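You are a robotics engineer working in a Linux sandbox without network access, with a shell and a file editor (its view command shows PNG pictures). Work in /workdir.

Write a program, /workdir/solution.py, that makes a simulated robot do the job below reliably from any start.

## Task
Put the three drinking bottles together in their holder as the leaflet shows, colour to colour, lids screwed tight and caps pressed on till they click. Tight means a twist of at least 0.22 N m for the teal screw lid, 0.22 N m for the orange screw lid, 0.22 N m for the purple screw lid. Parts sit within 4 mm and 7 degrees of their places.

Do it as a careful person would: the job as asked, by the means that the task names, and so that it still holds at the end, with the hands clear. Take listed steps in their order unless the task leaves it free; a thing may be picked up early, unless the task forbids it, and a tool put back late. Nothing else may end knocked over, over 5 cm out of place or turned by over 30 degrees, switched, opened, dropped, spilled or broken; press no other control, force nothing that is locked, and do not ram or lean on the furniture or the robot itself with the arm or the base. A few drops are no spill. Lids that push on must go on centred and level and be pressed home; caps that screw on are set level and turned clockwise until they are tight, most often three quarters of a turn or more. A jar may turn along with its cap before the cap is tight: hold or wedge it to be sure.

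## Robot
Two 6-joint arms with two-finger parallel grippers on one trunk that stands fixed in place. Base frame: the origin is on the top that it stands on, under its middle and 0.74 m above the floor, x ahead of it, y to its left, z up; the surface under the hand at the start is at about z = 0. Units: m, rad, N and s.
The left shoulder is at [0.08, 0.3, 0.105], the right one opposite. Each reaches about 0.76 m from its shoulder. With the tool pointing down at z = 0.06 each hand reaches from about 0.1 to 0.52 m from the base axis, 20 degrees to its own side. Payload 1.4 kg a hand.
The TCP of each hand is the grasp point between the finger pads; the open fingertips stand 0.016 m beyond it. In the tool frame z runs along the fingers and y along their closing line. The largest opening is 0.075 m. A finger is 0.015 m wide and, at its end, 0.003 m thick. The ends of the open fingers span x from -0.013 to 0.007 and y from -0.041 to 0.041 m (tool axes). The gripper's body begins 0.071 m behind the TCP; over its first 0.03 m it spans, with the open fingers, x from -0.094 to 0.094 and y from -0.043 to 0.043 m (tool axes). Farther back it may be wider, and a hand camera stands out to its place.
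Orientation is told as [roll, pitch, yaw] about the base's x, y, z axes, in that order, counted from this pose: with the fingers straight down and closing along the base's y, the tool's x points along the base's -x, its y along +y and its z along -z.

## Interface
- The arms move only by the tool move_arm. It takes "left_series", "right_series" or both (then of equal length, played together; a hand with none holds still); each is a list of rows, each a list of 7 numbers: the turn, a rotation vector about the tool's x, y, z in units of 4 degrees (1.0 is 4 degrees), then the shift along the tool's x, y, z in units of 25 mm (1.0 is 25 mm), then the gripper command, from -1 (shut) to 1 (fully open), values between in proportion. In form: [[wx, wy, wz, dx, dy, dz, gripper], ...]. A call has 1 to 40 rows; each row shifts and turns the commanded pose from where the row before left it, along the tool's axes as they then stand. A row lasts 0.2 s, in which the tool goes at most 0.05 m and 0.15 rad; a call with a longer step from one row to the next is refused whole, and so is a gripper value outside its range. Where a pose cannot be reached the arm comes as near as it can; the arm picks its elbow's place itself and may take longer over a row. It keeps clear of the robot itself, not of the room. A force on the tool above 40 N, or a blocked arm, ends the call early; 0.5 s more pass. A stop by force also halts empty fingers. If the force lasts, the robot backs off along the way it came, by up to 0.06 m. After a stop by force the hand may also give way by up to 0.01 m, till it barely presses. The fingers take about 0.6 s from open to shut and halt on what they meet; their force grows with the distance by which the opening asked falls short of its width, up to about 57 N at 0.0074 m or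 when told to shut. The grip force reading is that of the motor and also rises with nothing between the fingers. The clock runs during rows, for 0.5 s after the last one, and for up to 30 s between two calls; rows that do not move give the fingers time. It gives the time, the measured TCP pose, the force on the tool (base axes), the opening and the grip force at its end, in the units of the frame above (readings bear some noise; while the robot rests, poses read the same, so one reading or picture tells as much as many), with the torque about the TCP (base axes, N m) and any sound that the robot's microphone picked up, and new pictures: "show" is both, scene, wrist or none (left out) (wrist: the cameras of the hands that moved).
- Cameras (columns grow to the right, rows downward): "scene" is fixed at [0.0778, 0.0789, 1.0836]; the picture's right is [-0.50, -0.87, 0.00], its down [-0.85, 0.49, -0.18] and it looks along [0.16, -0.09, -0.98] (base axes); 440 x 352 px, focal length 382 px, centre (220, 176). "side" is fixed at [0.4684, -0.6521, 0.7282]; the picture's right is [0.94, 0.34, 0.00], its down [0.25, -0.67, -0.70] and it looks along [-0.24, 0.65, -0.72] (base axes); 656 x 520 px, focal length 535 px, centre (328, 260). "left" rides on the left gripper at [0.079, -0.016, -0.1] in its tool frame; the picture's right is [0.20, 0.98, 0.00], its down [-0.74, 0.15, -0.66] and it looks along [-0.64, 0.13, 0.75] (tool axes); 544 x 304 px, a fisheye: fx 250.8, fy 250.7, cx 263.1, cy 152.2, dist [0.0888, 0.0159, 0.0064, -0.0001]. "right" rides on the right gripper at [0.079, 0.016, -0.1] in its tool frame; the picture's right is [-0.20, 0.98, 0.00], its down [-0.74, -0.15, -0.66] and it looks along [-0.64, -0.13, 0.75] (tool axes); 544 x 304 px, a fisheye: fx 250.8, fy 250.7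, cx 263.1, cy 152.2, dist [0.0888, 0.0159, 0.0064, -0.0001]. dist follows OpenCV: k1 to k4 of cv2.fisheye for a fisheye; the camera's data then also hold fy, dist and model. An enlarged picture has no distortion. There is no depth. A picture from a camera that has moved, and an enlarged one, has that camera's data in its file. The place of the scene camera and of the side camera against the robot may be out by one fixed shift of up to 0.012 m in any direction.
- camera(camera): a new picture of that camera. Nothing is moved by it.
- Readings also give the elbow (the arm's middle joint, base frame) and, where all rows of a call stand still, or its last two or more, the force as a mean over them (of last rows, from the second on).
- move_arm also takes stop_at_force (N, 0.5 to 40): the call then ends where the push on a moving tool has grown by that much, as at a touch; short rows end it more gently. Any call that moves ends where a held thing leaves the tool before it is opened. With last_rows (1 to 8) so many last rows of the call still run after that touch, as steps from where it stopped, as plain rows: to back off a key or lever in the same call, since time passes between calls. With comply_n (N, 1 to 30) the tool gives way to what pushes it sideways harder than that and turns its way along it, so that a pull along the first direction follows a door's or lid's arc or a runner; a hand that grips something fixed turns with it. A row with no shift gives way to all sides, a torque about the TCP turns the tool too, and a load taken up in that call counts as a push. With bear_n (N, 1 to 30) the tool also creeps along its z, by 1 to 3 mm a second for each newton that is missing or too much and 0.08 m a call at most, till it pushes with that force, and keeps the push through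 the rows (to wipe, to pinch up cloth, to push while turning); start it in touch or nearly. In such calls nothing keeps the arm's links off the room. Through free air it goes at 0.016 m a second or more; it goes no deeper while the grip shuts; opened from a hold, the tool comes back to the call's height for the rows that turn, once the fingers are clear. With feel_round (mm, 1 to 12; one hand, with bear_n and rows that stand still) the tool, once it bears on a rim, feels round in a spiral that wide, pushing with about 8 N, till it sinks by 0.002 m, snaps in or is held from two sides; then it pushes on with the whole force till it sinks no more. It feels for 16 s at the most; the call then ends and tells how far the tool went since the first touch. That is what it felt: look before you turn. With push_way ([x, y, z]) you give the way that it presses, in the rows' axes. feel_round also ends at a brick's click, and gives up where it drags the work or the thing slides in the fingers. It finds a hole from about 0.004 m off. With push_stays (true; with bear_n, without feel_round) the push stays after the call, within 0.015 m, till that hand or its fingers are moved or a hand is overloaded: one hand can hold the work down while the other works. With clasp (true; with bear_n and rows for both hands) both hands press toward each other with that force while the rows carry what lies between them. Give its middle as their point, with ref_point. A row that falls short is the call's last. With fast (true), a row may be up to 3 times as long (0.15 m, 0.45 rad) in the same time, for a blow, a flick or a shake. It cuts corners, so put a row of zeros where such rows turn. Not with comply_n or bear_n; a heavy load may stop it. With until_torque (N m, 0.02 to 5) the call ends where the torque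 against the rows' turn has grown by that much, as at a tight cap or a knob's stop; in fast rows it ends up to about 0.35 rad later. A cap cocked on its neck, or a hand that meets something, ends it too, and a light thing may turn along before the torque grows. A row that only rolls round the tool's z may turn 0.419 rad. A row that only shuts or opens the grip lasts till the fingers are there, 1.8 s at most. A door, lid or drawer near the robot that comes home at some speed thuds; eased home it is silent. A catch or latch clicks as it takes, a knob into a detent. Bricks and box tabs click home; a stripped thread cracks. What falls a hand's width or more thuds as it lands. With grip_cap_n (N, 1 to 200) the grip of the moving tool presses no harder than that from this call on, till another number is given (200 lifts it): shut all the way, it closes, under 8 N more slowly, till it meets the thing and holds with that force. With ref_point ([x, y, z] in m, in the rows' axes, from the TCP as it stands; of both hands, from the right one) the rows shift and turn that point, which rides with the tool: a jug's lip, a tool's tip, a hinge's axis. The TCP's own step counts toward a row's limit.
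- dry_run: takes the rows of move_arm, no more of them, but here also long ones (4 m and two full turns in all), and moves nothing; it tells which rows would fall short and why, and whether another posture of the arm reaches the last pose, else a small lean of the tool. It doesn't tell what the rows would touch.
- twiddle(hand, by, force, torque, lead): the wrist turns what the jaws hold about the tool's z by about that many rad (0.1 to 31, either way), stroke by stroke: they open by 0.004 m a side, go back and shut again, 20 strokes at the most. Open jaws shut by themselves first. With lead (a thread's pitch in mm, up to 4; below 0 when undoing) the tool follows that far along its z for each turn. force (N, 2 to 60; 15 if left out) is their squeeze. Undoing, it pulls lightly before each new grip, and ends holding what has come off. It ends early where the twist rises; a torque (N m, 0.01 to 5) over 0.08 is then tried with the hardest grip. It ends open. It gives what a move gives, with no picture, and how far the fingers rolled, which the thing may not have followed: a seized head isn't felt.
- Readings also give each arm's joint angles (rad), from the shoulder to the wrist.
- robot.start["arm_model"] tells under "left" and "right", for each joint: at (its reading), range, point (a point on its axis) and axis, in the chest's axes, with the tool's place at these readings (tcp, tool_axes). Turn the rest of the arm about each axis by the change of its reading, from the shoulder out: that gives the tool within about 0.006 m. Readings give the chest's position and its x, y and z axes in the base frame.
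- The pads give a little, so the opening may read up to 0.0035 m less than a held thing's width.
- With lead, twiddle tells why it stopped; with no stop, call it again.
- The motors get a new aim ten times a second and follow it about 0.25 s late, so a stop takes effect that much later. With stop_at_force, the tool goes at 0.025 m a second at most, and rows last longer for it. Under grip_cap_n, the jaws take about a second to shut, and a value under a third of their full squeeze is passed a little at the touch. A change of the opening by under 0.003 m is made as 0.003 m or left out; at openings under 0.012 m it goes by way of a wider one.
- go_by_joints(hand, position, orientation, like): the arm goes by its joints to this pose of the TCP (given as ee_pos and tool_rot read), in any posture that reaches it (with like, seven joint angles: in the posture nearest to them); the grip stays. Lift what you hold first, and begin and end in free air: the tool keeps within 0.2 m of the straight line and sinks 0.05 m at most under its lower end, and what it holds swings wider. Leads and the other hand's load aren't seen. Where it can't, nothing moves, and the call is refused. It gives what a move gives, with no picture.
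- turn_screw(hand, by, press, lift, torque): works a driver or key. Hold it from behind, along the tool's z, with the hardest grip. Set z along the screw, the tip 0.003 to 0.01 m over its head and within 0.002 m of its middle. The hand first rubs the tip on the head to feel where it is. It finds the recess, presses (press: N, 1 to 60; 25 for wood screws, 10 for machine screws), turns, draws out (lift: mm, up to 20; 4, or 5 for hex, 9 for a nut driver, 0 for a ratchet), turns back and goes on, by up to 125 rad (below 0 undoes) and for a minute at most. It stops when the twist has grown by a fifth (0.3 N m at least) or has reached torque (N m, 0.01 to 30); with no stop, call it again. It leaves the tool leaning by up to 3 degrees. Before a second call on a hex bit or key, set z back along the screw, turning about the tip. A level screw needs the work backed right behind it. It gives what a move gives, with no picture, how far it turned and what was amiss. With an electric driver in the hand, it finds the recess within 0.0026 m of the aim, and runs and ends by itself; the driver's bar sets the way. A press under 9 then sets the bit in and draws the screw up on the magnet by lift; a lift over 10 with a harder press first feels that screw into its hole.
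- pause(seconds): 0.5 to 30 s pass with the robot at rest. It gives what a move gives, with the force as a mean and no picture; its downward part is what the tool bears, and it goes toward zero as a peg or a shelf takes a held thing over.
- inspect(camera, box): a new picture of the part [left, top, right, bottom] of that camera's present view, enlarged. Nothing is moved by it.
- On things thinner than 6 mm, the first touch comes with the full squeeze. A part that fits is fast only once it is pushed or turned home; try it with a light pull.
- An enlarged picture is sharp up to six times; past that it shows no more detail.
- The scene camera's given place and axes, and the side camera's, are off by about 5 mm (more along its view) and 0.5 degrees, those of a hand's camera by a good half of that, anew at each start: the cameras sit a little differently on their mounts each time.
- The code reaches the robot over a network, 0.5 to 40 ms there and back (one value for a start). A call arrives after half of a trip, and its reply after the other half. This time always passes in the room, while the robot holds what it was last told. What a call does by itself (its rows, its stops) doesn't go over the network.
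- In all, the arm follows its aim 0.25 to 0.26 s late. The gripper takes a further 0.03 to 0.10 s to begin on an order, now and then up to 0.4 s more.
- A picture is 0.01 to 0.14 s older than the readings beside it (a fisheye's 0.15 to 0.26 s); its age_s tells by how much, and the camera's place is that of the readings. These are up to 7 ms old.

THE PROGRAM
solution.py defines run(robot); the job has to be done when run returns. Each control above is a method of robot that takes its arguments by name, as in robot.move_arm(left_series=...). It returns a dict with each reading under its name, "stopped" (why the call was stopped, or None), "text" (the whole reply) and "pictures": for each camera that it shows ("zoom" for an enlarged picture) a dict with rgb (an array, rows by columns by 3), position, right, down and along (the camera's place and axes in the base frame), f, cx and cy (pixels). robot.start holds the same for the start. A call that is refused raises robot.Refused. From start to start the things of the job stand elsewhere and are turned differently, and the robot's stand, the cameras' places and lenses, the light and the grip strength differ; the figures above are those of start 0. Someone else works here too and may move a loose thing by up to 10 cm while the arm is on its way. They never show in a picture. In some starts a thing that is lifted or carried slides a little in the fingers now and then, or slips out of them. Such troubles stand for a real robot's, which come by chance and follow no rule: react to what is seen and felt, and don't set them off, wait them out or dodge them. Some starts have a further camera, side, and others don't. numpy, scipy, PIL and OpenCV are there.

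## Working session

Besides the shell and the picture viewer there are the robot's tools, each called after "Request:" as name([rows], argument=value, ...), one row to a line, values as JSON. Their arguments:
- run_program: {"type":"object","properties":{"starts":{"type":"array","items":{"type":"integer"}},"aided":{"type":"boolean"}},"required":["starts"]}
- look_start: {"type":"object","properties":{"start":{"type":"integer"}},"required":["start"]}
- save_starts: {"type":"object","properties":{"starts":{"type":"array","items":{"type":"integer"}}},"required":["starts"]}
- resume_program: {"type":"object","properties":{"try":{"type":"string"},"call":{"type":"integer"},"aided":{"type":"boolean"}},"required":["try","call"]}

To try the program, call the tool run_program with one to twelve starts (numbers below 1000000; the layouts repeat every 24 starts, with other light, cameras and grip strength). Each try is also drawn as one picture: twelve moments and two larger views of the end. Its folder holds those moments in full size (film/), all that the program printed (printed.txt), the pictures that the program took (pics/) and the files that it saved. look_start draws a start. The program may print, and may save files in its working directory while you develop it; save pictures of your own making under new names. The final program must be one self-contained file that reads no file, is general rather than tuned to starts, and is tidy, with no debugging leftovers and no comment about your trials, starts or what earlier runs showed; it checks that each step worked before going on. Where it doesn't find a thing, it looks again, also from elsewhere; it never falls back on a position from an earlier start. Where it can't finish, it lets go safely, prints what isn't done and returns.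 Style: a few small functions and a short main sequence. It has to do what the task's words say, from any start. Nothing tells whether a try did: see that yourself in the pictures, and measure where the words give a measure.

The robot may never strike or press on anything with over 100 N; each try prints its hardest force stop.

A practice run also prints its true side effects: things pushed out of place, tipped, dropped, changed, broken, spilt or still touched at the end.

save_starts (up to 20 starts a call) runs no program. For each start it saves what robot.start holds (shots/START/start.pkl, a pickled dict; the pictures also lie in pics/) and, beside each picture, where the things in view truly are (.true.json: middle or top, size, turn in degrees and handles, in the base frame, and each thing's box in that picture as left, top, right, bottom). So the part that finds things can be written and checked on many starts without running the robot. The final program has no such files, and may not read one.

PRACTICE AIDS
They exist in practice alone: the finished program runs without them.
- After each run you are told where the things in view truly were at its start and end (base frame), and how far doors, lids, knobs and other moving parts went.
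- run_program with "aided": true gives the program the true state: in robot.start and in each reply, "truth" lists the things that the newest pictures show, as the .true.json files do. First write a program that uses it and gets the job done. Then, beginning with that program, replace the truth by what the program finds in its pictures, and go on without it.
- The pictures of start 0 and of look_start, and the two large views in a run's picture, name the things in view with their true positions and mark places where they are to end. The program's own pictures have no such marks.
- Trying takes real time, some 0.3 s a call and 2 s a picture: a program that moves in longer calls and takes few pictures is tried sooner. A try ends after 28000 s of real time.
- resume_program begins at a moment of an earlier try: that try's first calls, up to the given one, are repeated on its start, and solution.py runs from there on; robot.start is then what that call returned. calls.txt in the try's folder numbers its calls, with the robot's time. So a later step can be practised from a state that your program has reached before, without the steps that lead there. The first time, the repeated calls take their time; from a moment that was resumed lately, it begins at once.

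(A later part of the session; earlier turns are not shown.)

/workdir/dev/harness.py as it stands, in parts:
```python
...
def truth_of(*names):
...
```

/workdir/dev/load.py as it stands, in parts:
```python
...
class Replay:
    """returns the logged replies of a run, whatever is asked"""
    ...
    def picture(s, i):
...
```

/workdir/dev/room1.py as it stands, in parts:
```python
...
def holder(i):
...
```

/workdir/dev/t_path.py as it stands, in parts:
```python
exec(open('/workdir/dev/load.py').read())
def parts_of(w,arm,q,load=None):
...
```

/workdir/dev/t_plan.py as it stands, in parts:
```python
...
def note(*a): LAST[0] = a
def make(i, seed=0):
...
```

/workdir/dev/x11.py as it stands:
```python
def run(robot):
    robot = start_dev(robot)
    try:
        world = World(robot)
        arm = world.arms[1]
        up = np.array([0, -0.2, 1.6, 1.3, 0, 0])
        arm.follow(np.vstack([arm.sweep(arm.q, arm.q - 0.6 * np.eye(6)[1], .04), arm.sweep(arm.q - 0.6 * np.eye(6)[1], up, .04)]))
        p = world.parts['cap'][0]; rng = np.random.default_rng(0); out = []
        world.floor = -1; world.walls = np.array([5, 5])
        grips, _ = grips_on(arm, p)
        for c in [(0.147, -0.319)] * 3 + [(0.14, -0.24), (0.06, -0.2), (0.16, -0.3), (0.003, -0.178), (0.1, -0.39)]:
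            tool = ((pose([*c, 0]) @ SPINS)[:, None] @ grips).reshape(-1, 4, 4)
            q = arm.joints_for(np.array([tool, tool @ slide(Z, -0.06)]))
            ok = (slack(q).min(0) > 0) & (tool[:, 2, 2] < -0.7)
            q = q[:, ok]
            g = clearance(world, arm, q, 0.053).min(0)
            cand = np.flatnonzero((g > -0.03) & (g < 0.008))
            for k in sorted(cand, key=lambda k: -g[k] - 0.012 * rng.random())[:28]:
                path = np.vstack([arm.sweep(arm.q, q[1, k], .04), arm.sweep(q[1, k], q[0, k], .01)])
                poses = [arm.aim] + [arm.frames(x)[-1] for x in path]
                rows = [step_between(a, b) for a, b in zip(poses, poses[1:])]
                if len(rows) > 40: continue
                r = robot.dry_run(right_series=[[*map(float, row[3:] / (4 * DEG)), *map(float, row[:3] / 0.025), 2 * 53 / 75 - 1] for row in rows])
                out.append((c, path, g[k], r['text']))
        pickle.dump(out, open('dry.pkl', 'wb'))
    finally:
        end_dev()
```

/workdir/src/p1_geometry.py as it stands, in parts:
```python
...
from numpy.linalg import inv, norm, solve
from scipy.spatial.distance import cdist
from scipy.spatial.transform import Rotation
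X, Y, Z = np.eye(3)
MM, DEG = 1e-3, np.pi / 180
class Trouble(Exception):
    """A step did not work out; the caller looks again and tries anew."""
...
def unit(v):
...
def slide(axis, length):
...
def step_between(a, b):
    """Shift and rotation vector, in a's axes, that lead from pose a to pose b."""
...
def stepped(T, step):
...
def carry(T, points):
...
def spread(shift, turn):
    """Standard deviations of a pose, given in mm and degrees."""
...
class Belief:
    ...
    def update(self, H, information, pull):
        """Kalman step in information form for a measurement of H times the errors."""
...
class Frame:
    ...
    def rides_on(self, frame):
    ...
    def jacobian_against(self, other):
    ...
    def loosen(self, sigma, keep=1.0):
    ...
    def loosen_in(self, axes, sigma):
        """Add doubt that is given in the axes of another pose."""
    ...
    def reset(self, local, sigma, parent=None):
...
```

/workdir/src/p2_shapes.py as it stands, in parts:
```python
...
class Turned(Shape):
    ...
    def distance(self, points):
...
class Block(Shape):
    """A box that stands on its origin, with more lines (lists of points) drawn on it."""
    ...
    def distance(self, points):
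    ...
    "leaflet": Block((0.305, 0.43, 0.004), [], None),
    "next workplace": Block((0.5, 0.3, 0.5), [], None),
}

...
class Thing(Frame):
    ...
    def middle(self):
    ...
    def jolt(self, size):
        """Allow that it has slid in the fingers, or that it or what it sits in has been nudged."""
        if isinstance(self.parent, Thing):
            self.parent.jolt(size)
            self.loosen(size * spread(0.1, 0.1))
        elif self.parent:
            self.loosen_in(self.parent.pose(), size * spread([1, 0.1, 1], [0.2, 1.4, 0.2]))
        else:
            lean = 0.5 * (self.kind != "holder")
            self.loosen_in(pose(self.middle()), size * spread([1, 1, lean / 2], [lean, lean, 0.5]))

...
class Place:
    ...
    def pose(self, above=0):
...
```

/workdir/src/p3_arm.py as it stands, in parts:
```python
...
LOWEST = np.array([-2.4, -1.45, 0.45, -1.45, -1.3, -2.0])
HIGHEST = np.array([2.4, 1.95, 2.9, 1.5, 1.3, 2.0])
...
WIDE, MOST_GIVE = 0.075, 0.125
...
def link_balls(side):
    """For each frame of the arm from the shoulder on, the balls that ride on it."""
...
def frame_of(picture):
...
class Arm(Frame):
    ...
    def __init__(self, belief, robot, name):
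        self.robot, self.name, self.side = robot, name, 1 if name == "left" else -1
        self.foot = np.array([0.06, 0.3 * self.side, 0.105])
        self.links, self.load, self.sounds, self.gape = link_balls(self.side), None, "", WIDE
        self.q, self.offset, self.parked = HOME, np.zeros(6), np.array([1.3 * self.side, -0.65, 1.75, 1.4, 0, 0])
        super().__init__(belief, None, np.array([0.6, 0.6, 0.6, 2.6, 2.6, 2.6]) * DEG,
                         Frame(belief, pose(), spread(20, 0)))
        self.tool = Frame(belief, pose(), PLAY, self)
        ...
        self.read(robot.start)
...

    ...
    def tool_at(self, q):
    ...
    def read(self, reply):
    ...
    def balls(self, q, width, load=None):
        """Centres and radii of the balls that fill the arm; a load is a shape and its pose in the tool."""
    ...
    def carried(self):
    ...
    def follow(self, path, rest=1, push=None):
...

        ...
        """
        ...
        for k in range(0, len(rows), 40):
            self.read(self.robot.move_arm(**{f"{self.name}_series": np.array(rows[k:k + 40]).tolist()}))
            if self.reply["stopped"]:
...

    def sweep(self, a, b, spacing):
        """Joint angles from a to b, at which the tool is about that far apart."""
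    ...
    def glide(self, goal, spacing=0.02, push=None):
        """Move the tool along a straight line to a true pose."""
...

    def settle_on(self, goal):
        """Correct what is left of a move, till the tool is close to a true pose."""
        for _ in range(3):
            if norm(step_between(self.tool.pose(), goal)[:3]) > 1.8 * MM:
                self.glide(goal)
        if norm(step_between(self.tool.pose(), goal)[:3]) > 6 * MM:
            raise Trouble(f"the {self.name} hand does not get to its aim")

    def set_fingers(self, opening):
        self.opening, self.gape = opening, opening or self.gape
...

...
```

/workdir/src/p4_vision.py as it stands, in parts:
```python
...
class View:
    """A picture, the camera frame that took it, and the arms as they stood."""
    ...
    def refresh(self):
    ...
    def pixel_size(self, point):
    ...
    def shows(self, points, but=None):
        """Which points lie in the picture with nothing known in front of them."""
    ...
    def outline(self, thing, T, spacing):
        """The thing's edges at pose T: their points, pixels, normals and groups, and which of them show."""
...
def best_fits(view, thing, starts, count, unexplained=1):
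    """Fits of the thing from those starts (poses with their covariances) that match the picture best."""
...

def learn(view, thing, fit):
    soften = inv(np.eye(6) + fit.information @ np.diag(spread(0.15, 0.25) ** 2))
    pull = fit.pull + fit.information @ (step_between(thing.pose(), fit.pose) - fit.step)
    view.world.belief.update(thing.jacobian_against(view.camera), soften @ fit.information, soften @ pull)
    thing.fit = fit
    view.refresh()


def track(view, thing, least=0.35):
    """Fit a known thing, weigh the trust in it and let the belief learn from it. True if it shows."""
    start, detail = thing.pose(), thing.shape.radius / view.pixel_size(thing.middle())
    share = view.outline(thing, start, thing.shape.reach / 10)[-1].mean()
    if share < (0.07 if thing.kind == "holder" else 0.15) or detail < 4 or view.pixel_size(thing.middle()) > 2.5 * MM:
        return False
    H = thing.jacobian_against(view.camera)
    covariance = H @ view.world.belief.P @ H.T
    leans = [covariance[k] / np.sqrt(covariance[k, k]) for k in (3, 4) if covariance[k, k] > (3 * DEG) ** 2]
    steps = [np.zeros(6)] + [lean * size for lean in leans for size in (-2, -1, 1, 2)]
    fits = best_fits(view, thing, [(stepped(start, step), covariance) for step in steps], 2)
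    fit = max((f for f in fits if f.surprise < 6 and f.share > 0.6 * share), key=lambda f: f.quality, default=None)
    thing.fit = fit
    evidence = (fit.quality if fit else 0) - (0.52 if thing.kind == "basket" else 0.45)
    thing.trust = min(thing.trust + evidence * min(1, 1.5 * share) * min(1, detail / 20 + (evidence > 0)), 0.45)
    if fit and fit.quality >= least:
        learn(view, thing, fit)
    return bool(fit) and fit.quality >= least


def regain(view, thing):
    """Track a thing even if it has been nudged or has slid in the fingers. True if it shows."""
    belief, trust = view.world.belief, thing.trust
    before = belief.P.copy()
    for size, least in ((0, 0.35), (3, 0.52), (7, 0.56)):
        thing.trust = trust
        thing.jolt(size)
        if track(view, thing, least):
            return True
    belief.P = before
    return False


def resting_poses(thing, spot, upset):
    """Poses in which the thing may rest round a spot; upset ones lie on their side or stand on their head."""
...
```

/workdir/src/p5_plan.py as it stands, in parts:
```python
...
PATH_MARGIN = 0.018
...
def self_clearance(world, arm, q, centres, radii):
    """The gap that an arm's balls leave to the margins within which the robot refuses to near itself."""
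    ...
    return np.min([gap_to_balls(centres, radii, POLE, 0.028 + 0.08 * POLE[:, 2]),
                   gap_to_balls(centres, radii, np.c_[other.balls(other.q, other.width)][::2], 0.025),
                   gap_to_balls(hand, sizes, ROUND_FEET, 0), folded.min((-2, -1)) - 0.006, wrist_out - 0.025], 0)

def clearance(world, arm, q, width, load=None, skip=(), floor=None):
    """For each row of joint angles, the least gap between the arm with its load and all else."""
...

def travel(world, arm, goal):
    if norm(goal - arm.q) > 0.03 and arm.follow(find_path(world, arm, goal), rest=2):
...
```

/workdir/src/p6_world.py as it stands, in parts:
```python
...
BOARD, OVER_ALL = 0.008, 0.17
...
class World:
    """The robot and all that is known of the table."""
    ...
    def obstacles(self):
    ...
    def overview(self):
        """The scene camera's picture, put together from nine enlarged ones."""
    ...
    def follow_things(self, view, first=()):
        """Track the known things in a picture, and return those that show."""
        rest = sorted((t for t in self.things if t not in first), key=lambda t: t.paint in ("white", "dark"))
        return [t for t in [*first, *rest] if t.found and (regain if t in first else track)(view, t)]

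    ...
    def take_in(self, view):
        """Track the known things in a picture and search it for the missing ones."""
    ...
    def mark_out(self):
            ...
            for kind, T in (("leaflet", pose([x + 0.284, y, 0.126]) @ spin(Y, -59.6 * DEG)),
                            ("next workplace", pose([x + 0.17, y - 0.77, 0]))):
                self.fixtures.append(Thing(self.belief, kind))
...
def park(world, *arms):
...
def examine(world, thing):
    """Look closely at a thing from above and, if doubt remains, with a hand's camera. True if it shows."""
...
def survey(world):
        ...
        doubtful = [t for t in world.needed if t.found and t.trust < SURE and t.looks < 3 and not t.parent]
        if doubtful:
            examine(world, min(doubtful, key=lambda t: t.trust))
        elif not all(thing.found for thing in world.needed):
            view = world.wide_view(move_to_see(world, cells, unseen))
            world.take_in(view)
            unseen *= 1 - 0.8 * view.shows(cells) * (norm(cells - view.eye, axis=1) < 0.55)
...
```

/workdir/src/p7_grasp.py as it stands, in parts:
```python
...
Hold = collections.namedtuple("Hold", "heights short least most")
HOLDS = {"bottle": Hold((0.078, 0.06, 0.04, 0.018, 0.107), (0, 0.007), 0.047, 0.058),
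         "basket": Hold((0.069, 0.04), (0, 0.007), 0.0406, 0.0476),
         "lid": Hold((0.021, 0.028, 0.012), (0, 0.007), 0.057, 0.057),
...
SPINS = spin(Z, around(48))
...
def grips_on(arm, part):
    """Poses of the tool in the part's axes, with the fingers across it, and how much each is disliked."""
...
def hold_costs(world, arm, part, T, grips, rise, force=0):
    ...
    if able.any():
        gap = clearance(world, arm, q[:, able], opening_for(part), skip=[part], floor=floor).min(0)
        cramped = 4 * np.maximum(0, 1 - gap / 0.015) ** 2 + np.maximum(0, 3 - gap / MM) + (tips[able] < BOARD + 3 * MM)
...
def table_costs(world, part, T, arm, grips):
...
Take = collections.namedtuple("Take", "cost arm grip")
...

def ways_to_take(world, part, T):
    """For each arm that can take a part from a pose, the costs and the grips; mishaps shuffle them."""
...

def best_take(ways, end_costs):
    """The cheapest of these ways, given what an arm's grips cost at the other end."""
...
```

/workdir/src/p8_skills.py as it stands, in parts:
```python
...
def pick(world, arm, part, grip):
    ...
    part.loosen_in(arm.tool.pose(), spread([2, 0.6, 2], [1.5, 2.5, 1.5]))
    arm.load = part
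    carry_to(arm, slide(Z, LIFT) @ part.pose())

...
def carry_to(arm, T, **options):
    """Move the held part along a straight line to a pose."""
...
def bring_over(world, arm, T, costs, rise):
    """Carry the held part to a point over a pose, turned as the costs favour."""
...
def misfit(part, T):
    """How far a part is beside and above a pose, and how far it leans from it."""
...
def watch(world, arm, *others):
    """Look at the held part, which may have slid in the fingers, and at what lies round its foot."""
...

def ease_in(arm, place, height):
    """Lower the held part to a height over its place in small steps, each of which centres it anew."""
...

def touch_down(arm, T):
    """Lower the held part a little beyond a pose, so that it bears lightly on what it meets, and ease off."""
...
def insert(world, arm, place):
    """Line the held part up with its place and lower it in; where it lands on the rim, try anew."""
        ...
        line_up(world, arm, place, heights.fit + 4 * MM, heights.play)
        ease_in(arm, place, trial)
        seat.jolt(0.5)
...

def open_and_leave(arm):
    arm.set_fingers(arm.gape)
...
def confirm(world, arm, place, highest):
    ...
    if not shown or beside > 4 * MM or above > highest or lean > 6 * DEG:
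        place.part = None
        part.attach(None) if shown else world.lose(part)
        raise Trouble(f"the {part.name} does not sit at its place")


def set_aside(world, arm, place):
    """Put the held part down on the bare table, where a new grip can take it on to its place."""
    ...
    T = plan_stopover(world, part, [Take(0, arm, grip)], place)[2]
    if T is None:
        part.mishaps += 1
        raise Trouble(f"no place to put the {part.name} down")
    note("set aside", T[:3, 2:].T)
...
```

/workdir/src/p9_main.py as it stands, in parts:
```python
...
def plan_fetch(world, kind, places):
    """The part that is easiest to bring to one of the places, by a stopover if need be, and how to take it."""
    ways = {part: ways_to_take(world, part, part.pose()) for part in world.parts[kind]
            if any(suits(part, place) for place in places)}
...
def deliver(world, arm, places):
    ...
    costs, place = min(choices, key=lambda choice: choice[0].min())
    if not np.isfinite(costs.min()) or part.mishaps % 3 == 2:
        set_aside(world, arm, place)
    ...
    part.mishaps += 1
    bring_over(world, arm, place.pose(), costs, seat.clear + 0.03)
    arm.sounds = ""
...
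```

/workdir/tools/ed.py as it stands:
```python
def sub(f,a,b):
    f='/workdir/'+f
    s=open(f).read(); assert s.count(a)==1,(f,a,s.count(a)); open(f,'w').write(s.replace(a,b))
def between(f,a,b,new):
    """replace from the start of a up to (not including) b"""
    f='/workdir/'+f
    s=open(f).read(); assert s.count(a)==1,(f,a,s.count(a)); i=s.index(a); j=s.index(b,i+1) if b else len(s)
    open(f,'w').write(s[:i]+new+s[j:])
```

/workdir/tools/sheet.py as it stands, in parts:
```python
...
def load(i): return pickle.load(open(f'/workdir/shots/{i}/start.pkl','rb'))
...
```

```bash
cd /workdir && export OMP_NUM_THREADS=1 OPENBLAS_NUM_THREADS=1; cat > dev/t_trials.py <<'E'
import sys,re,glob,pickle,numpy as np
for run in sorted(r for a in sys.argv[1:] for r in glob.glob(f'/workdir/runs/{a}_*')):
    lines=open(run+'/notes.txt').read().split('\n'); name=None; last=[]
    L=pickle.load(open(run+'/log.pkl','rb'))
    for l in lines:
        m=re.match(r'\[(\d+)\] plan (\w+ bottle) \S+ (\w+) \[([^\]]*)\]',l)
        if m: name=m[2]; g=np.array(m[4].split(),float); tilt=np.degrees(np.arccos(-g[2]))
        elif ' plan ' in l: name=None
        if 'see ' in l: last=(last+[re.sub(r' (?!H|'+(name or 'x')[0]+r'B)\w+!?:\w+','',l.split('see ')[1])])[-2:]
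        m=re.match(r'\[(\d+)\] (trial|line up) \[([^\]]*)\]',l)
        if m and name:
            i=int(m[1]); T={t['name']:t for k in range(i-1,i+1) for t in L[k][2].get('truth',[])}
            b=T.get(name.replace(' ',' drinking ')); H=[t for k in range(i+1) for t in L[k][2].get('truth',[]) if 'holder' in t['name']]
            if m[2]=='line up': lu=(m[3],last,b); continue
            h=H[-1]; yaw=np.radians(h['yaw']+90); y={'t':.086,'o':0,'p':-.086}[name[0]]
            p=np.array(h['centre'][:2])+[.0095*np.cos(yaw)-y*np.sin(yaw),.0095*np.sin(yaw)+y*np.cos(yaw)]
            f=lambda b: (((np.array(b['centre'][:2])-p)*1000).round(1).tolist(),b['tilt']) if b else None
            print(run[-11:],i,name[0],f'tilt{tilt:.0f} h{g[5]*1000:.0f}','before',np.array(lu[0].split(),float).round(1),f(lu[2]),lu[1],'| trial',np.array(m[3].split(),float).round(1),f(b))
E
python dev/t_trials.py 023 024
cat > /tmp/a.py <<'E'
import sys; sys.path.insert(0,'/workdir/dev')
from t_plan import *
np.set_printoptions(precision=3)
A=np.zeros((2,2));b=np.zeros(2)
for i,u,v in [(5,1483-1180,60),(1,351,100),(23,980-590,100),(19,1460-1180,52)]:
    p=json.load(open(f'/workdir/shots/{i}/pics/000_side.json')); u/=.9;v/=.9
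    h=make(i).holder.middle()
    o=(np.array(p['position'])-h)[:2]; d=unit((np.array(p['right'])*(u-p['cx'])/p['f']+np.array(p['down'])*(v-p['cy'])/p['f']+np.array(p['along']))[:2])
    M=np.eye(2)-np.outer(d,d);A+=M;b+=M@o
print(solve(A,b))
E
python /tmp/a.py
```

```text
/023_start0 36 t tilt30 h78 before [ 0.6 33.7  0.3] ([1.5, 0.0], 1) ['hand H:58 tB:77', 'scene H:52 tB:none'] | trial [0.8 8.6 0. ] ([1.5, 1.0], 1)
/023_start0 72 p tilt40 h78 before [ 0.6 33.5  0.1] ([0.5, -3.0], 1) ['hand H:69 pB:48', 'scene H:none pB:55'] | trial [ 2.7 10.1  0.9] ([0.5, -0.0], 1)
/023_start0 110 o tilt60 h82 before [ 0.3 31.8  0.2] ([1.5, -2.0], 2) ['hand H:none oB:65', 'scene H:53 oB:59'] | trial [ 2.  25.5  2. ] ([1.5, -1.0], 0)
/023_start0 118 o tilt60 h82 before [ 0.4 32.4  0.2] ([1.5, -1.0], 2) ['hand H:none oB:65', 'scene H:49 oB:60'] | trial [ 2.3 28.2  1.4] ([2.5, 0.0], 0)
/023_start0 125 o tilt60 h82 before [ 0.6 33.7  0.2] ([1.5, -1.0], 2) ['hand H:none oB:64', 'scene H:48 oB:59'] | trial [ 2.4 28.8  1.5] ([2.5, -1.0], 0)
/023_start0 138 o tilt60 h82 before [ 0.4 31.1  0.2] ([2.5, -1.0], 2) ['hand H:51 oB:64', 'scene H:57 oB:61'] | trial [ 2.4 25.8  2.1] ([1.5, 0.0], 1)
/023_start0 164 o tilt60 h82 before [ 0.7 30.3  0.3] ([1.5, -1.0], 2) ['hand H:none oB:65', 'scene H:56 oB:60'] | trial [ 0.5 10.3  0.2] ([2.5, -1.0], 1)
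023_start10 107 p tilt30 h78 before [ 0.7 30.8  0.3] ([-0.5, -1.0], 1) ['hand H:none pB:79', 'scene H:59 pB:none'] | trial [ 0.7 23.3  1. ] ([-0.5, -1.0], 1)
023_start10 117 p tilt30 h78 before [ 0.4 30.2  0.4] ([-0.5, -3.0], 1) ['hand H:none pB:79', 'scene H:58 pB:none'] | trial [1.5 9.7 0.4] ([0.5, -0.0], 1)
023_start10 159 o tilt70 h80 before [ 0.4 32.6  0.3] ([-0.5, -1.0], 1) ['hand H:none oB:77', 'scene H:59 oB:35'] | trial [1.4 4.8 0.2] ([1.5, -1.0], 1)
023_start10 240 t tilt70 h78 before [ 0.6 32.4  0.2] ([6.5, -3.0], 1) ['hand H:none tB:74', 'scene H:67 tB!:22'] | trial [ 5.9 26.7  2.8] ([9.5, -1.0], 2)
023_start10 256 t tilt70 h78 before [ 0.4 26.6  0.2] ([5.5, -2.0], 1) ['hand H:none tB:69', 'scene H:54 tB!:25'] | trial [ 4.5 25.9  1.9] ([6.5, -1.0], 2)
023_start10 264 t tilt70 h78 before [ 0.6 33.2  0.2] ([4.5, -1.0], 0) ['hand H:none tB:79', 'scene H:54 tB:none'] | trial [12.6 26.3  2.4] ([8.5, 5.0], 3)
023_start10 282 t tilt70 h78 before [ 0.9 29.4  0.2] ([0.5, 0.0], 1) ['hand H:none tB:76', 'scene H:56 tB:58'] | trial [1.6 7.6 0.2] ([1.5, 0.0], 1)
/023_start5 67 o tilt30 h78 before [ 0.9 33.2  0.2] ([0.5, 0.0], 1) ['hand H:68 oB:81', 'scene H:60 oB:none'] | trial [ 1.2 29.1  1.4] ([2.5, -1.0], 2)
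/023_start5 77 o tilt30 h78 before [ 0.5 29.9  0.2] ([1.5, -2.0], 1) ['hand H:68 oB:81', 'scene H:58 oB:none'] | trial [1.8 8.9 0.3] ([0.5, 0.0], 1)
/023_start5 121 p tilt20 h78 before [ 0.3 30.4  0.1] ([-1.5, -1.0], 0) ['hand H:49 pB:66', 'scene H:63 pB:61'] | trial [ 1.6 15.2  0.7] ([-0.5, -0.0], 1)
/023_start5 193 t tilt40 h83 before [ 0.7 34.5  0.2] ([-1.5, 0.0], 0) ['hand H:none tB:84', 'scene H:64 tB:none'] | trial [1.9 5.7 0.5] ([0.5, 0.0], 0)
/024_start0 48 t tilt30 h78 before [ 0.5 32.8  0.2] ([1.5, 0.0], 2) ['hand H:70 tB:79', 'scene H:52 tB:none'] | trial [ 0.5 15.9  0.2] ([1.5, 1.0], 1)
/024_start0 105 p tilt40 h78 before [ 0.5 33.1  0.1] ([1.5, -2.0], 1) ['hand H:63 pB:48', 'scene H:none pB:56'] | trial [ 0.7 18.3  0.4] ([0.5, -1.0], 1)
/024_start0 153 o tilt60 h82 before [ 0.9 32.9  0.2] ([1.5, 1.0], 1) ['hand H:43 oB:64', 'scene H:52 oB:57'] | trial [ 0.7 15.5  0.3] ([0.5, 0.0], 1)
/024_start1 38 p tilt30 h78 before [ 0.6 34.1  0.2] ([-1.5, -0.0], 1) ['hand H:none pB:82', 'scene H:59 pB:none'] | trial [ 1.1 18.   0.4] ([-0.5, -0.0], 1)
/024_start1 80 o tilt30 h78 before [ 0.6 31.4  0.4] ([0.5, 1.0], 1) ['hand H:54 oB:83', 'scene H:59 oB:none'] | trial [ 1.5 16.   0.3] ([1.5, 1.0], 0)
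/024_start1 158 t tilt70 h80 before [ 0.6 31.7  0.4] ([0.5, 1.0], 1) ['hand H:none tB:64', 'scene H:60 tB:46'] | trial [ 0.7 14.6  0.1] ([0.5, 1.0], 1)
024_start13 45 t tilt30 h78 before [ 0.6 30.6  0.5] ([1.5, 2.0], 4) ['hand H:none tB:55', 'scene H:50 tB:none'] | trial [ 1.4 25.1  0.4] ([1.5, 0.0], 4)
024_start13 64 t tilt30 h78 before [ 0.4 33.1  0.2] ([2.5, 2.0], 3) ['hand H:none tB:57', 'scene H:51 tB:none'] | trial [ 5.1 24.7  0.7] ([2.5, 1.0], 4)
024_start13 79 t tilt30 h78 before [ 0.1 31.1  0. ] ([-1.5, 0.0], 3) ['hand H:67 tB:56', 'scene H:50 tB:none'] | trial [ 0.3 20.9  0.7] ([-0.5, 0.0], 2)
024_start13 123 o tilt20 h78 before [ 0.  32.6  0.2] ([2.5, -1.0], 1) ['hand H:55 oB:79', 'scene H:51 oB:none'] | trial [ 1.3 16.4  0.2] ([1.5, 0.0], 1)
024_start13 194 p tilt40 h78 before [ 0.4 30.9  0.3] ([2.5, -1.0], 1) ['hand H:64 pB!:35', 'scene H:57 pB:68'] | trial [ 1.7 24.6  1.4] ([2.5, -1.0], 1)
024_start13 213 p tilt40 h78 before [ 0.4 31.9  0.4] ([2.5, -2.0], 1) ['hand H:54 pB:55', 'scene H:57 pB:55'] | trial [ 0.9 16.8  0. ] ([0.5, -1.0], 1)
024_start15 62 p tilt40 h78 before [ 0.7 32.2  0.4] ([0.5, 0.0], 0) ['hand H:none pB:70', 'scene H:60 pB:none'] | trial [ 0.5 15.6  0.2] ([-0.5, 0.0], 0)
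024_start15 110 t tilt20 h78 before [ 0.4 31.6  0.1] ([-0.5, 0.0], 1) ['hand H:52 tB:67', 'scene H:56 tB:none'] | trial [ 0.6 15.8  0.2] ([0.5, 0.0], 0)
024_start15 154 o tilt20 h78 before [ 0.9 29.5  0.1] ([0.5, -1.0], 1) ['hand H:57 oB:79', 'scene H:47 oB:none'] | trial [ 0.7 15.5  0.2] ([0.5, -1.0], 1)
024_start19 52 t tilt30 h78 before [ 0.8 31.   0.4] ([-1.5, 1.0], 0) ['hand H:56 tB:83', 'scene H:74 tB:none'] | trial [ 0.7 16.5  0.1] ([-0.5, 0.0], 0)
024_start19 94 o tilt20 h78 before [ 0.4 31.5  0.2] ([-0.5, 0.0], 0) ['hand H:57 oB:78', 'scene H:75 oB:84'] | trial [ 1.2 13.6  0.4] ([-0.5, 0.0], 0)
024_start19 170 p tilt40 h83 before [ 0.7 29.2  0.5] ([-1.5, -1.0], 1) ['hand H:64 pB:45', 'scene H:69 pB:54'] | trial [ 2.4 20.   0.7] ([-0.5, -0.0], 0)
024_start21 56 t tilt30 h78 before [ 0.8 30.3  0.3] ([0.5, 1.0], 0) ['hand H:68 tB:80', 'scene H:63 tB:90'] | trial [ 0.4 16.9  0.1] ([-0.5, 0.0], 0)
024_start21 105 p tilt40 h78 before [ 0.8 28.4  0.8] ([0.5, -1.0], 1) ['hand H:none pB:82', 'scene H:70 pB:89'] | trial [ 0.5 14.9  0.3] ([0.5, 0.0], 1)
024_start21 202 o tilt60 h82 before [ 0.6 30.6  0.3] ([-0.5, 0.0], 1) ['hand H:none oB:71', 'scene H:63 oB:none'] | trial [ 0.4 16.3  0.4] ([0.5, 0.0], 1)
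/024_start4 58 o tilt30 h78 before [ 0.9 31.5  0.2] ([1.5, -2.0], 0) ['hand H:63 oB:85', 'scene H:63 oB:none'] | trial [ 0.9 16.   0.1] ([1.5, 0.0], 0)
/024_start4 102 p tilt20 h78 before [ 0.5 34.2  0.5] ([-0.5, -1.0], 0) ['hand H:55 pB:75', 'scene H:66 pB:none'] | trial [ 0.7 16.9  0.3] ([0.5, -0.0], 0)
/024_start4 180 t tilt60 h64 before [ 0.5 33.   0.3] ([0.5, 0.0], 0) ['hand H:57 tB:69', 'scene H:76 tB!:37'] | trial [ 1.6 15.3  0.2] ([1.5, 0.0], 0)
/024_start7 46 t tilt30 h78 before [ 0.4 31.3  0.1] ([0.5, -1.0], 1) ['hand H:none tB:83', 'scene H:54 tB:none'] | trial [ 1.3 15.1  0.8] ([0.5, -1.0], 1)
/024_start7 97 p tilt30 h78 before [ 0.2 31.9  0.1] ([0.5, 0.0], 1) ['hand H:63 pB:84', 'scene H:57 pB:none'] | trial [ 0.4 15.3  0.2] ([0.5, 0.0], 1)
/024_start7 137 o tilt60 h82 before [ 0.8 32.   0.3] ([1.5, -1.0], 1) ['hand H:none oB:82', 'scene H:52 oB:40'] | trial [ 2.1 17.1  0.9] ([0.5, 0.0], 1)
[0.409 0.617]
```

```bash
cd /workdir && cp -r src /tmp/src024 && PYTHONPATH=tools python - <<'E'
from ed import *
# ---- shapes
f='src/p2_shapes.py'
sub(f,'''    "next workplace": Block((0.5, 0.3, 0.5), [], None),
''','''    "next bench": Block((0.7, 0.3, 0.1), [], None),
    "next job": Block((0.1, 0.3, 0.52), [], None),
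''')
sub(f,'''            self.loosen(size * spread(0.1, 0.1))
''','''            self.loosen(size ** 2 * spread(0.1, 0.2))
''')
# ---- arm
f='src/p3_arm.py'
between(f,'    def settle_on','    def set_fingers','''    def settle_on(self, goal):
        """Correct what is left of a move, till the tool is close to a true pose."""
        for _ in range(3):
            if 1.8 * MM < norm(step_between(self.tool.pose(), goal)[:3]) < 12 * MM:
                self.glide(goal)
        if norm(step_between(self.tool.pose(), goal)[:3]) > 6 * MM:
            raise Trouble(f"the {self.name} hand does not get to its aim")

''')
# ---- vision
f='src/p4_vision.py'
between(f,'def learn','def resting_poses','''def learn(view, thing, fit):
    """Update the belief by a fit; a poor one counts for less."""
    slack = spread(0.15, 0.25) * (1 + 400 * max(0, 0.56 - fit.quality) ** 2)
    soften = inv(np.eye(6) + fit.information @ np.diag(slack ** 2))
    pull = fit.pull + fit.information @ (step_between(thing.pose(), fit.pose) - fit.step)
    view.world.belief.update(thing.jacobian_against(view.camera), soften @ fit.information, soften @ pull)
    view.refresh()


def refit(view, thing, share):
    """The best fit near where a thing is believed to be; it is also tried leaning, nearer and farther."""
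    start, middle, H = thing.pose(), thing.shape.middle, thing.jacobian_against(view.camera)
    covariance, sight = H @ view.world.belief.P @ H.T, carry(inv(start), view.eye[None])[0] - middle
    nearer = np.r_[sight, np.cross(middle, sight)] / (sight @ sight) * thing.shape.reach / (1.2 * MM)
    ways = [covariance @ h / np.sqrt(h @ covariance @ h) for h in (nearer, *np.eye(6)[3:5] / (3 * DEG))
            if h @ covariance @ h > 1]
    steps = [np.zeros(6)] + [way * size for way in ways for size in (-2, -1, 1, 2)]
    fits = best_fits(view, thing, [(stepped(start, step), covariance) for step in steps], 1 + len(ways))
    return max((f for f in fits if f.surprise < 6 and f.share > 0.6 * share), key=lambda f: f.quality, default=None)


def track(view, thing, least=0.35, jolts=(0,)):
    """Fit a known thing, weigh the trust in it and let the belief learn from it. True if it shows.

    While the fit is not good, jolts of these sizes are supposed; one is kept if it makes the fit clearly better.
    """
    belief, size = view.world.belief, view.pixel_size(thing.middle())
    share = view.outline(thing, thing.pose(), thing.shape.reach / 10)[-1].mean()
    if share < (0.07 if thing.kind == "holder" else 0.15) or size > min(thing.shape.radius / 4, 2.5 * MM):
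        return False
    best, quality, kept = None, 0, belief.P.copy()
    for jolt in jolts:
        if quality < 0.66:
            thing.jolt(jolt)
            fit = refit(view, thing, share)
            if fit and fit.quality > max(quality + 0.07, 0.54 * (jolt > 0)):
                best, quality, kept = fit, fit.quality, belief.P.copy()
    belief.P, evidence = kept, quality - (0.52 if thing.kind == "basket" else 0.45)
    thing.fit = best
    detail = 1 if evidence > 0 else min(1, thing.shape.radius / size / 20)
    thing.trust = min(thing.trust + evidence * detail * min(1, 1.5 * share), 0.45)
    if quality >= least:
        learn(view, thing, best)
    return quality >= least


''')
# ---- plan
f='src/p5_plan.py'
sub(f,'''[::2], 0.025),''','''[::2], 0.038),''')
between(f,'def clearance','def travel','''def clearance(world, arm, q, width, load=None, skip=(), sunk=None):
    """For each row of joint angles, the least gap between the arm with its load and all else.

    At a grasp the hand may come closer to the floor, and the fingertips may reach under it by sunk.
    """
    centres, radii = arm.balls(q, width, load)
    points = centres.reshape(-1, 3)
    gap = (world.walls - points[:, :2]).min(1)
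    for thing in world.obstacles():
        if thing not in skip and not thing.rides_on(arm):
            near = np.flatnonzero(cdist(points, [thing.middle()])[:, 0] < thing.shape.reach + 0.07)
            gap[near] = np.minimum(gap[near], thing.shape.distance(carry(inv(thing.pose()), points[near])))
    above, own = centres[..., 2] - radii - world.floor, self_clearance(world, arm, q, centres, radii)
    if sunk is not None:
        above = np.where(radii < 8 * MM, 4 * (above + sunk), 2 * above)
    return np.min([(gap.reshape(above.shape) - radii).min(-1), above[..., 5:].min(-1), np.maximum(own, own / 3)], 0)


def find_path(world, arm, goal):
    """The shortest free way in joint space, through a net of raised, folded and random postures."""
    ends, random = np.array([arm.q, goal]), world.random
    gaps = functools.partial(clearance, world, arm, width=arm.width, load=arm.carried())
    end_gaps, end_places = gaps(ends), arm.tool_at(ends)[:, :3, 3]

    def free(q):
        wanted = (end_gaps - 2 * MM + 0.2 * cdist(arm.tool_at(q)[:, :3, 3], end_places)).min(1)
        return gaps(q) >= np.minimum(wanted, PATH_MARGIN)

    @functools.cache
    def clear(a, b):
        return free(arm.sweep(points[a], points[b], 0.012)).all()

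    rise = np.linspace(0, 1, 40)[1:, None]
    raised = ends[:, None] - 0.7 * rise ** 0.7 * np.eye(6)[1] + 0.45 * rise * random.normal(size=(2, 39, 6))
    between = ends[0] + random.random((60, 1)) * (ends[1] - ends[0])
    folded = between + random.random((60, 1)) * (arm.parked - between) * [0, 1, 1, 1, 1, 1]
    points = np.clip(np.vstack([*raised, folded, between + 0.6 * random.normal(size=(60, 6))]), LOWEST, HIGHEST)
    points = np.vstack([ends, points[free(points)]])
    lengths = cdist(points, points) + 0.15
    for _ in range(400):
        costs, onward = dijkstra(lengths, indices=1, return_predecessors=True)
        if np.isinf(costs[0]):
            break
        route = [0]
        while route[-1] != 1:
            route.append(onward[route[-1]])
        legs = list(zip(route, route[1:]))
        blocked = next((leg for leg in legs if not clear(*leg)), None)
        if not blocked:
            return np.vstack([arm.sweep(points[a], points[b], 0.04) for a, b in legs])
        lengths[blocked] = lengths[blocked[::-1]] = np.inf
        lengths[list(blocked)] += 0.05
    raise Trouble(f"no free way for the {arm.name} arm")


''')
sub('src/p1_geometry.py','''from scipy.spatial.distance''','''from scipy.sparse.csgraph import dijkstra
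from scipy.spatial.distance''')
# ---- world
f='src/p6_world.py'
sub(f,'''        return [t for t in [*first, *rest] if t.found and (regain if t in first else track)(view, t)]''',
'''        return [t for t in [*first, *rest] if t.found and track(view, t, jolts=(0, 3, 7) if t in first else (0,))]''')
sub(f,'''                            ("next workplace", pose([x + 0.17, y - 0.77, 0]))):''','''                            ("next bench", pose([x + 0.05, y - 0.76, 0])),
                            ("next job", pose([x + 0.01, y - 0.83, 0]))):''')
sub(f,'''        if doubtful:
            examine(world, min(doubtful, key=lambda t: t.trust))
''','''        if doubtful:
            if not examine(world, min(doubtful, key=lambda t: t.trust)):
                park(world, *world.arms)
                world.take_in(world.overview())
''')
# ---- grasp
f='src/p7_grasp.py'
sub(f,'Hold((0.069, 0.04)','Hold((0.066, 0.04)')
sub(f,'''skip=[part], floor=floor).min(0)''','''skip=[part], sunk=BOARD - floor).min(0)''')
between(f,'def ways_to_take','def best_take','''def ways_to_take(world, part, T, asides=(0,)):
    """The costs and grips with which either arm can take a part from a pose; mishaps shuffle them.

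    As long as all of them are cramped, the next shift of the hand along the fingers' closing line is tried.
    """
    ways = []
    for aside in asides:
        for arm in world.arms:
            grips, dislike = grips_on(arm, part)
            grips = grips @ slide(Y, aside)
            costs = table_costs(world, part, T, arm, grips)
            costs += dislike + 2 * bool(aside) + min(part.mishaps, 3) * world.random.random(costs.shape[1:])
            able = np.isfinite(costs.min(0))
            if able.any():
                ways.append(Take(costs.min(0)[able], arm, (SPINS[costs.argmin(0)] @ grips)[able]))
        if any(way.cost.min() < 4 for way in ways):
            break
    return ways


''')
# ---- skills
f='src/p8_skills.py'
between(f,'def ease_in','def touch_down','''def ease_in(arm, place, height, step):
    """Lower the held part to a height over its place in steps, each of which centres it anew, or till it sticks."""
    above, behind = misfit(arm.load, place.pose())[1], 0
    while above > height + MM and behind < 0.014:
        aim = max(above - max(3 * MM, min(step, (above - height) / 2)), height - MM)
        carry_to(arm, place.pose(aim))
        above = misfit(arm.load, place.pose())[1]
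        behind += above - aim
    return above


''')
between(f,'''        ease_in(arm, place, trial)''','def open_and_leave','''        ease_in(arm, place, trial, 3 * MM)
        seat.jolt(0.5)
        watch(world, arm, seat)
        beside, above, lean = misfit(part, place.pose())
        note("trial", np.array([beside / MM, above / MM, lean / DEG]), truth_of(part.kind))
        entered = above < (heights.fit + trial) / 2
        if entered and ease_in(arm, place, heights.leave + 3 * MM, heights.fit / 10) < heights.leave + 8 * MM:
            return touch_down(arm, place.pose(heights.leave))
    raise Trouble(f"the {part.name} does not go in")


''')
sub(f,'''    arm.load = part
    carry_to''','''    arm.load, arm.tries = part, 0
    carry_to''')
sub(f,'''        raise Trouble(f"the {part.name} does not sit at its place")
''','''        raise Trouble(f"the {part.name} does not sit at its place")
    part.local = slide(Z, max(-above - MM, 0)) @ part.local
''')
sub('src/p3_arm.py','''self.links, self.load, self.sounds, self.gape = link_balls(self.side), None, "", WIDE''','''self.links, self.load, self.tries, self.sounds, self.gape = link_balls(self.side), None, 0, "", WIDE''')
f='src/p9_main.py'
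sub(f,'''ways_to_take(world, part, part.pose()) for part''','''ways_to_take(world, part, part.pose(), (0, 6 * MM, -6 * MM)) for part''')
between(f,'''    if not np.isfinite(costs.min()) or part.mishaps''','''    bring_over(world, arm, place.pose()''','''    part.mishaps, arm.tries = part.mishaps + 1, arm.tries + 1
    if not np.isfinite(costs.min()) or arm.tries % 3 == 0:
        return set_aside(world, arm, place)
    costs += min(arm.tries - 1, 3) * world.random.random(costs.shape)
''')
E
grep -n "mishaps" src/*.py; sed -n '/^def deliver/,/^def advance/p' src/p9_main.py
```

```text
src/p2_shapes.py:163:        self.found, self.trust, self.looks, self.mishaps = False, 0, 0, 0
src/p7_grasp.py:76:    """The costs and grips with which either arm can take a part from a pose; mishaps shuffle them.
src/p7_grasp.py:86:            costs += dislike + 2 * bool(aside) + min(part.mishaps, 3) * world.random.random(costs.shape[1:])
src/p7_grasp.py:103:    (cells, room), random = world.bare, np.random.default_rng(part.mishaps)
src/p8_skills.py:172:        part.mishaps += 1
src/p9_main.py:34:        part.mishaps += 1
src/p9_main.py:44:    part.mishaps, arm.tries = part.mishaps + 1, arm.tries + 1
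def deliver(world, arm, places):
    """Put the held part in the best of its places, or down for a new grip if this one suits none."""
    part, seat = arm.load, SEATS[arm.load.kind]
    choices = [(seat_costs(world, part, place, arm, inv(part.local)[None]), place) for place in places if suits(part, place)]
    costs, place = min(choices, key=lambda choice: choice[0].min())
    part.mishaps, arm.tries = part.mishaps + 1, arm.tries + 1
    if not np.isfinite(costs.min()) or arm.tries % 3 == 0:
        return set_aside(world, arm, place)
    costs += min(arm.tries - 1, 3) * world.random.random(costs.shape)
    bring_over(world, arm, place.pose(), costs, seat.clear + 0.03)
    arm.sounds = ""
    insert(world, arm, place)
    fast = press_home(arm) if part.kind == "cap" else part.kind != "lid"
    place.part, rest = part, seat.leave * (part.kind == "lid")
    let_go(arm, place.local @ slide(Z, rest), place.seat)
    confirm(world, arm, place, highest=rest + 3.5 * MM)
    place.done = fast


def advance(world, kind, places):
```

```bash
cd /workdir && PYTHONPATH=tools python - <<'E'
from ed import *
sub('src/p9_main.py','''    part.mishaps, arm.tries = part.mishaps + 1, arm.tries + 1
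''','''    arm.tries += 1
''')
sub('src/p8_skills.py','''    if T is None:
        part.mishaps += 1
''','''    part.mishaps += 1
    if T is None:
''')
sub('src/p8_skills.py','''        place.part = None
''','''        place.part, part.mishaps = None, part.mishaps + 1
''')
sub('src/p2_shapes.py','''            self.parent.jolt(size)
''','''            self.parent.jolt(min(size, 3))
''')
E
export OMP_NUM_THREADS=1 OPENBLAS_NUM_THREADS=1
cat > dev/t_first.py <<'E'
"""replay the first pick of each run, vision only"""
exec(open('/workdir/dev/load.py').read())
import re
def run1(run):
    global ROBOT
    ROBOT = Replay(run); L = ROBOT.L
    lines = open(ROBOT.dir + '/notes.txt').read().split('\n')
    plan = next(l for l in lines if ' plan ' in l); n = int(plan[1:plan.index(']')]); m = re.match(r'\S+ plan (\w+ bottle) \S+ (\w+)', plan)
    w = World(ROBOT); arm = w.arms[m[2] == 'right']; part = next(p for p in w.things if p.name == m[1])
    ROBOT.log = L[:3]; 
    for a in w.arms: a.read(L[2][2])
    w.take_in(w.overview())
    closed = False
    for i in range(12, n + 45):
        name, k, r, _ = L[i]; ROBOT.log = L[:i + 1]
        if name == 'move_arm':
            a = w.arms['right_series' in k]; a.read(r)
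            if i > n and a is arm and not closed and k[a.name + '_series'][-1][-1] == -1:
                closed = True
                held = inv(arm.tool.pose()) @ part.pose()
                centre = carry(held, inv(held)[2, 3] * Z[None])[0]
                held = pose(centre * [1, 0, 1], np.cross(held[:3, 2], held[:3, 2] * [1, 0, 1])) @ pose(-centre) @ held
                part.reset(held, spread(0, 0), arm.tool); part.loosen_in(arm.tool.pose(), spread([2, 0.6, 2], [1.5, 2.5, 1.5]))
            elif closed and a is arm and k[a.name + '_series'][-1][-1] > -1: break
        else:
            p = ROBOT.picture(i); a = {'left': w.arms[0], 'right': w.arms[1]}.get(k['camera'])
            if i <= n and (name == 'camera' or not part.found):
                w.take_in(View(w, p, a.camera, inv(a.reading @ a.mount) @ frame_of(p)) if a else View(w, p, w.scene, pose())); continue
            if closed and a: part.jolt(0.5)
            v = View(w, p, a.camera, inv(a.reading @ a.mount) @ frame_of(p)) if a else View(w, p, w.scene, pose())
            t0 = time.time(); w.follow_things(v, [] if i <= n else [part, w.holder] if closed else [part])
            t = [t for t in r.get('truth', []) if t['name'] == m[1].replace(' ', ' drinking ')]
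            if t and i > n and a: print(f'      {i} {time.time() - t0:.1f}s err', ((part.middle() - t[0]['centre']) / MM).round(1), 'tilt', (np.arccos(part.pose()[2, 2]) / DEG).round(1), t[0]['tilt'])
for run in sys.argv[1:]:
    print(run); run1(run)
E
python dev/t_first.py 024_start13 2>&1 | cut -c1-200
```

```text
024_start13
      see scene 
      found U[0.31  0.485 0.028]z1.00 S[ 0.484 -0.26   0.08 ]z1.00 K[0.248 0.365 0.046]z1.00 pB[0.6   0.413 0.029]z0.01 tL[ 0.397 -0.265  0.022]z1.00 U[0.311 0.408 0.028]z1.00 S[ 0.481 -0.184  0.08 ]z
      see scene tL:64 S:65 S:59 S:64
      see scene oL:74 pL:74 S:49 S!:31 tC:78
      see scene H:53
      see scene tB:66 oB:69
      see hand tB:74 pB:67
      18 0.4s err [8.3 3.  2.5] tilt 0.4 0
      see scene tB:none oB:61
      see hand tB:76 pB:74
      21 0.3s err [8.  3.4 2.4] tilt 0.3 0
      see scene tB:none oB:69
      see hand H:none tB:84 oB:80
      27 0.5s err [7.8 0.9 2. ] tilt 1.3 1
      see scene H:55 tB:none
      see hand H:69 tB:85 oB:77
      32 0.4s err [ 6.3  1.1 -0.3] tilt 3.8 4
      see scene H:52 tB:none
      see hand H:69 tB:84 oB:76
      35 0.4s err [ 6.2  0.8 -0. ] tilt 3.5 4
      see scene H:52 tB:none
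      see hand H:55 tB:85 oB:76
      44 0.6s err [ 7.   1.8 -0.1] tilt 3.7 4
      see scene H:54 tB:none
      see hand H:72 tB:85 oB:77
      50 0.4s err [ 6.6  1.3 -0.4] tilt 3.1 3
      see scene H:52 tB:none
      see hand H:72 tB:85 oB:77
      54 0.4s err [ 6.9  1.1 -0.3] tilt 3.3 3
      see scene H:54 tB:none
```

```bash
cd /workdir && export OMP_NUM_THREADS=1 OPENBLAS_NUM_THREADS=1
python - <<'E'
s=open('dev/t_first.py').read()
s=s.replace("range(12, n + 45)","range(12, n + 75)").replace("elif closed and a is arm and k[a.name + '_series'][-1][-1] > -1: break","""elif closed and a is arm and k[a.name + '_series'][-1][-1] > -1:
                if closed == 1:
                    place = next(p for p in w.places['bottle'] if p.colour == part.colour); part.reset(place.local, spread([1.5, 1.5, 3], 1.5), w.holder); w.holder.jolt(1)
                closed += 1
                if closed > 3: print('   misfit', np.array(misfit(part, place.pose())) / [MM, MM, DEG]); break""").replace("if closed and a: part.jolt","if closed == 1 and a: part.jolt")
open('dev/t_first.py','w').write(s)
E
(python dev/t_first.py 024_start13 024_start0 024_start1 024_start4 > /tmp/o1.txt 2>&1 & python dev/t_first.py 024_start7 024_start19 024_start21 > /tmp/o2.txt 2>&1; wait); cat /tmp/o1.txt /tmp/o2.txt | grep -v "see scene\|found" | paste - - | cut -c1-180 | tail -75
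```

```text
024_start13	      see hand tB:74 pB:67
      18 0.4s err [8.3 3.  2.5] tilt 0.4 0	      see hand tB:76 pB:74
      21 0.3s err [8.  3.4 2.4] tilt 0.3 0	      see hand H:none tB:84 oB:80
      27 0.5s err [7.8 0.9 2. ] tilt 1.3 1	      see hand H:69 tB:85 oB:77
      32 0.4s err [ 6.3  1.1 -0.3] tilt 3.8 4	      see hand H:69 tB:84 oB:76
      35 0.4s err [ 6.2  0.8 -0. ] tilt 3.5 4	      see hand H:55 tB:85 oB:76
      44 0.6s err [ 7.   1.8 -0.1] tilt 3.7 4	      see hand H:72 tB:85 oB:77
      50 0.4s err [ 6.6  1.3 -0.4] tilt 3.1 3	      see hand H:72 tB:85 oB:77
      54 0.4s err [ 6.9  1.1 -0.3] tilt 3.3 3	      see hand H:52 tB:85 oB:77
      63 0.6s err [ 7.8  1.4 -0.5] tilt 3.7 4	      see hand H:65 tB:86 oB:78
      69 0.6s err [7.2 2.  0.5] tilt 2.8 3	      see hand H:64 tB:83 oB:81
      78 0.6s err [ 7.1  1.7 -0.1] tilt 2.3 2	      see hand H:80 tB:64 oB:58 oL:71 S:59 S:55
      84 1.0s err [  3.4   3.2 -13.1] tilt 20.4 21	   misfit [ 7.5888  4.6555 19.2479]
024_start0	      see hand tB:71 pB:84
      19 0.4s err [ 6.7 -8.2  0.4] tilt 0.6 0	      see hand tB:73 pB:73
      22 0.3s err [ 6.7 -8.1  0.4] tilt 0.6 0	      see hand H:62 tB:78 pB:79
      28 0.7s err [ 7.  -5.5 -0.8] tilt 0.5 1	      see hand H:69 tB:79 pB:82
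      35 0.4s err [ 6.9 -6.  -1.3] tilt 0.9 2	      see hand H:70 tB:79 pB:80
      38 0.3s err [ 7.2 -5.7 -0.4] tilt 1.0 2	      see hand H:65 tB:79 pB:81
      47 0.7s err [ 6.8 -6.9 -1.2] tilt 1.0 1	      see hand H:62 tB:65 pB:80 tL:66 oL:69 pL:68 S:68 S:53 S:67
      53 1.4s err [ 7.3 -7.5  0.1] tilt 0.3 0	   misfit [0.6284 1.072  0.8707]
024_start1	      see hand pB:67
      16 0.3s err [ 5.9 -1.1 -3.3] tilt 0.7 0	      see hand pB:72
      19 0.2s err [ 5.  -0.3 -3.1] tilt 0.4 0	      see hand H:none pB:84 oL:73 pL:77 S:57
      25 0.6s err [ 5.6 -3.1 -0.7] tilt 1.9 2	      see hand H:none pB:83 oL:75 pL:78 S:46
      28 0.5s err [ 5.2 -3.5 -0.9] tilt 0.9 1	      see hand H:60 pB:79 oL:75 pL:80 S:49
      37 0.7s err [ 4.1 -3.1  1. ] tilt 1.0 1	      see hand H:75 pB:72 oL:65 S:80
      43 0.3s err [ 3.6 -2.3  1.3] tilt 0.8 0	   misfit [0.7642 1.2751 0.6844]
024_start4	      see hand H:78 tL:76 oL:61 pL:62 S:67 S:64
      see hand S:82	      see hand H:72 tB:83 pB:76 K:89 U:65 U:63 U:45
      see hand H:85 oB:85 K:64 K:59 U:73 U:58 U:60	      see hand tB:81 oB:72
      32 0.3s err [ 0.  -0.1 -1.1] tilt 0.3 0	      see hand tB:85 oB:75
      35 0.3s err [ 0.1 -0.2 -1.1] tilt 0.3 0	      see hand H:53 oB:84 S:61
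      41 0.6s err [-0.9 -0.9  2. ] tilt 1.4 2	      see hand H:62 oB:85
      45 0.5s err [-1.6 -0.6  2.3] tilt 0.6 0	      see hand H:63 oB:85
      49 0.5s err [-2.  -0.   2.4] tilt 0.2 0	      see hand H:66 oB:80
      57 0.5s err [-2.2 -0.6  1.8] tilt 0.3 0	      see hand H:71 oB:75 oL:72 pL:63 S:66 S:56
      63 0.4s err [-2.  -0.2  2. ] tilt 0.2 0	   misfit [1.305  2.1399 0.4024]
024_start7	      see hand tB:75 pB:85 K:59 U:63
      see hand K:84 U:55	      see hand tB:75
      24 0.3s err [-3.5 -5.8 -0.6] tilt 0.8 0	      see hand tB:75 pB:76
      27 0.2s err [-1.1 -5.6 -0.4] tilt 0.4 0	      see hand H:none tB:83
      33 0.3s err [-0.  -5.1  0. ] tilt 0.7 1	      see hand H:none tB:84
      37 0.3s err [ 0.3 -4.1  0.3] tilt 1.0 1	      see hand H:67 tB:81
      45 0.4s err [ 0.7 -5.1  0.7] tilt 1.1 1	      see hand H:78 tB:69 oB:56 oL:67 S:48
      51 0.4s err [ 0.6 -5.3  0.3] tilt 0.6 0	   misfit [1.7541 0.7692 0.4869]
024_start19	      see hand oC:71 U:58
      see hand tL:65 oL:59 pL:64 S:59 S:57 tC:50	      see hand tB:54 pB:75 K:87 U:48 U:55
      see hand tB:73 K:80	      28 0.3s err [0.8 0.8 1.9] tilt 0.0 0
      see hand tB:75 pB:76 K:72	      31 0.3s err [0.6 1.4 1.2] tilt 0.1 0
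      see hand H:54 tB:84	      37 0.6s err [ 0.9  0.9 -0.7] tilt 0.6 1
      see hand H:55 tB:84	      44 0.6s err [ 0.   0.4 -0.3] tilt 0.3 0
      see hand H:56 tB:79	      51 0.5s err [0.5 0.7 0.2] tilt 0.1 0
      see hand H:66 tB:72 oL:77 pL:76 S:64 S:69 S:70	      57 0.5s err [-0.2  0.3  0.3] tilt 0.7 0
   misfit [1.0708 0.4916 0.528 ]	024_start21
      see hand K:99	      see hand K:69 K:97 U:63
      see hand tL:54 oL:65 pL:74	      see hand tC:81 oC:86 pC:89
      see hand H:76 S:69 S:72	      see hand tB:77 pB:81
      33 0.3s err [ 6.7  1.8 -1.6] tilt 0.3 0	      see hand tB:78 pB:85
      36 0.2s err [ 6.2  0.9 -1.1] tilt 0.4 0	      see hand H:69 tB:81 oL:75 S:58 S:59
      42 0.5s err [2.4 0.2 0.2] tilt 1.2 1	      see hand H:68 tB:80 oL:74 S:50
      48 0.4s err [2.7 0.2 0.7] tilt 0.2 0	      see hand H:65 tB:71
      55 0.6s err [3.  0.8 0.4] tilt 0.4 0	      see hand H:66 tB:72 tL:77 oL:76 pL:72 pC:86
      61 0.4s err [3.7 1.3 0.7] tilt 0.3 0	   misfit [0.5776 1.1518 0.4203]
```

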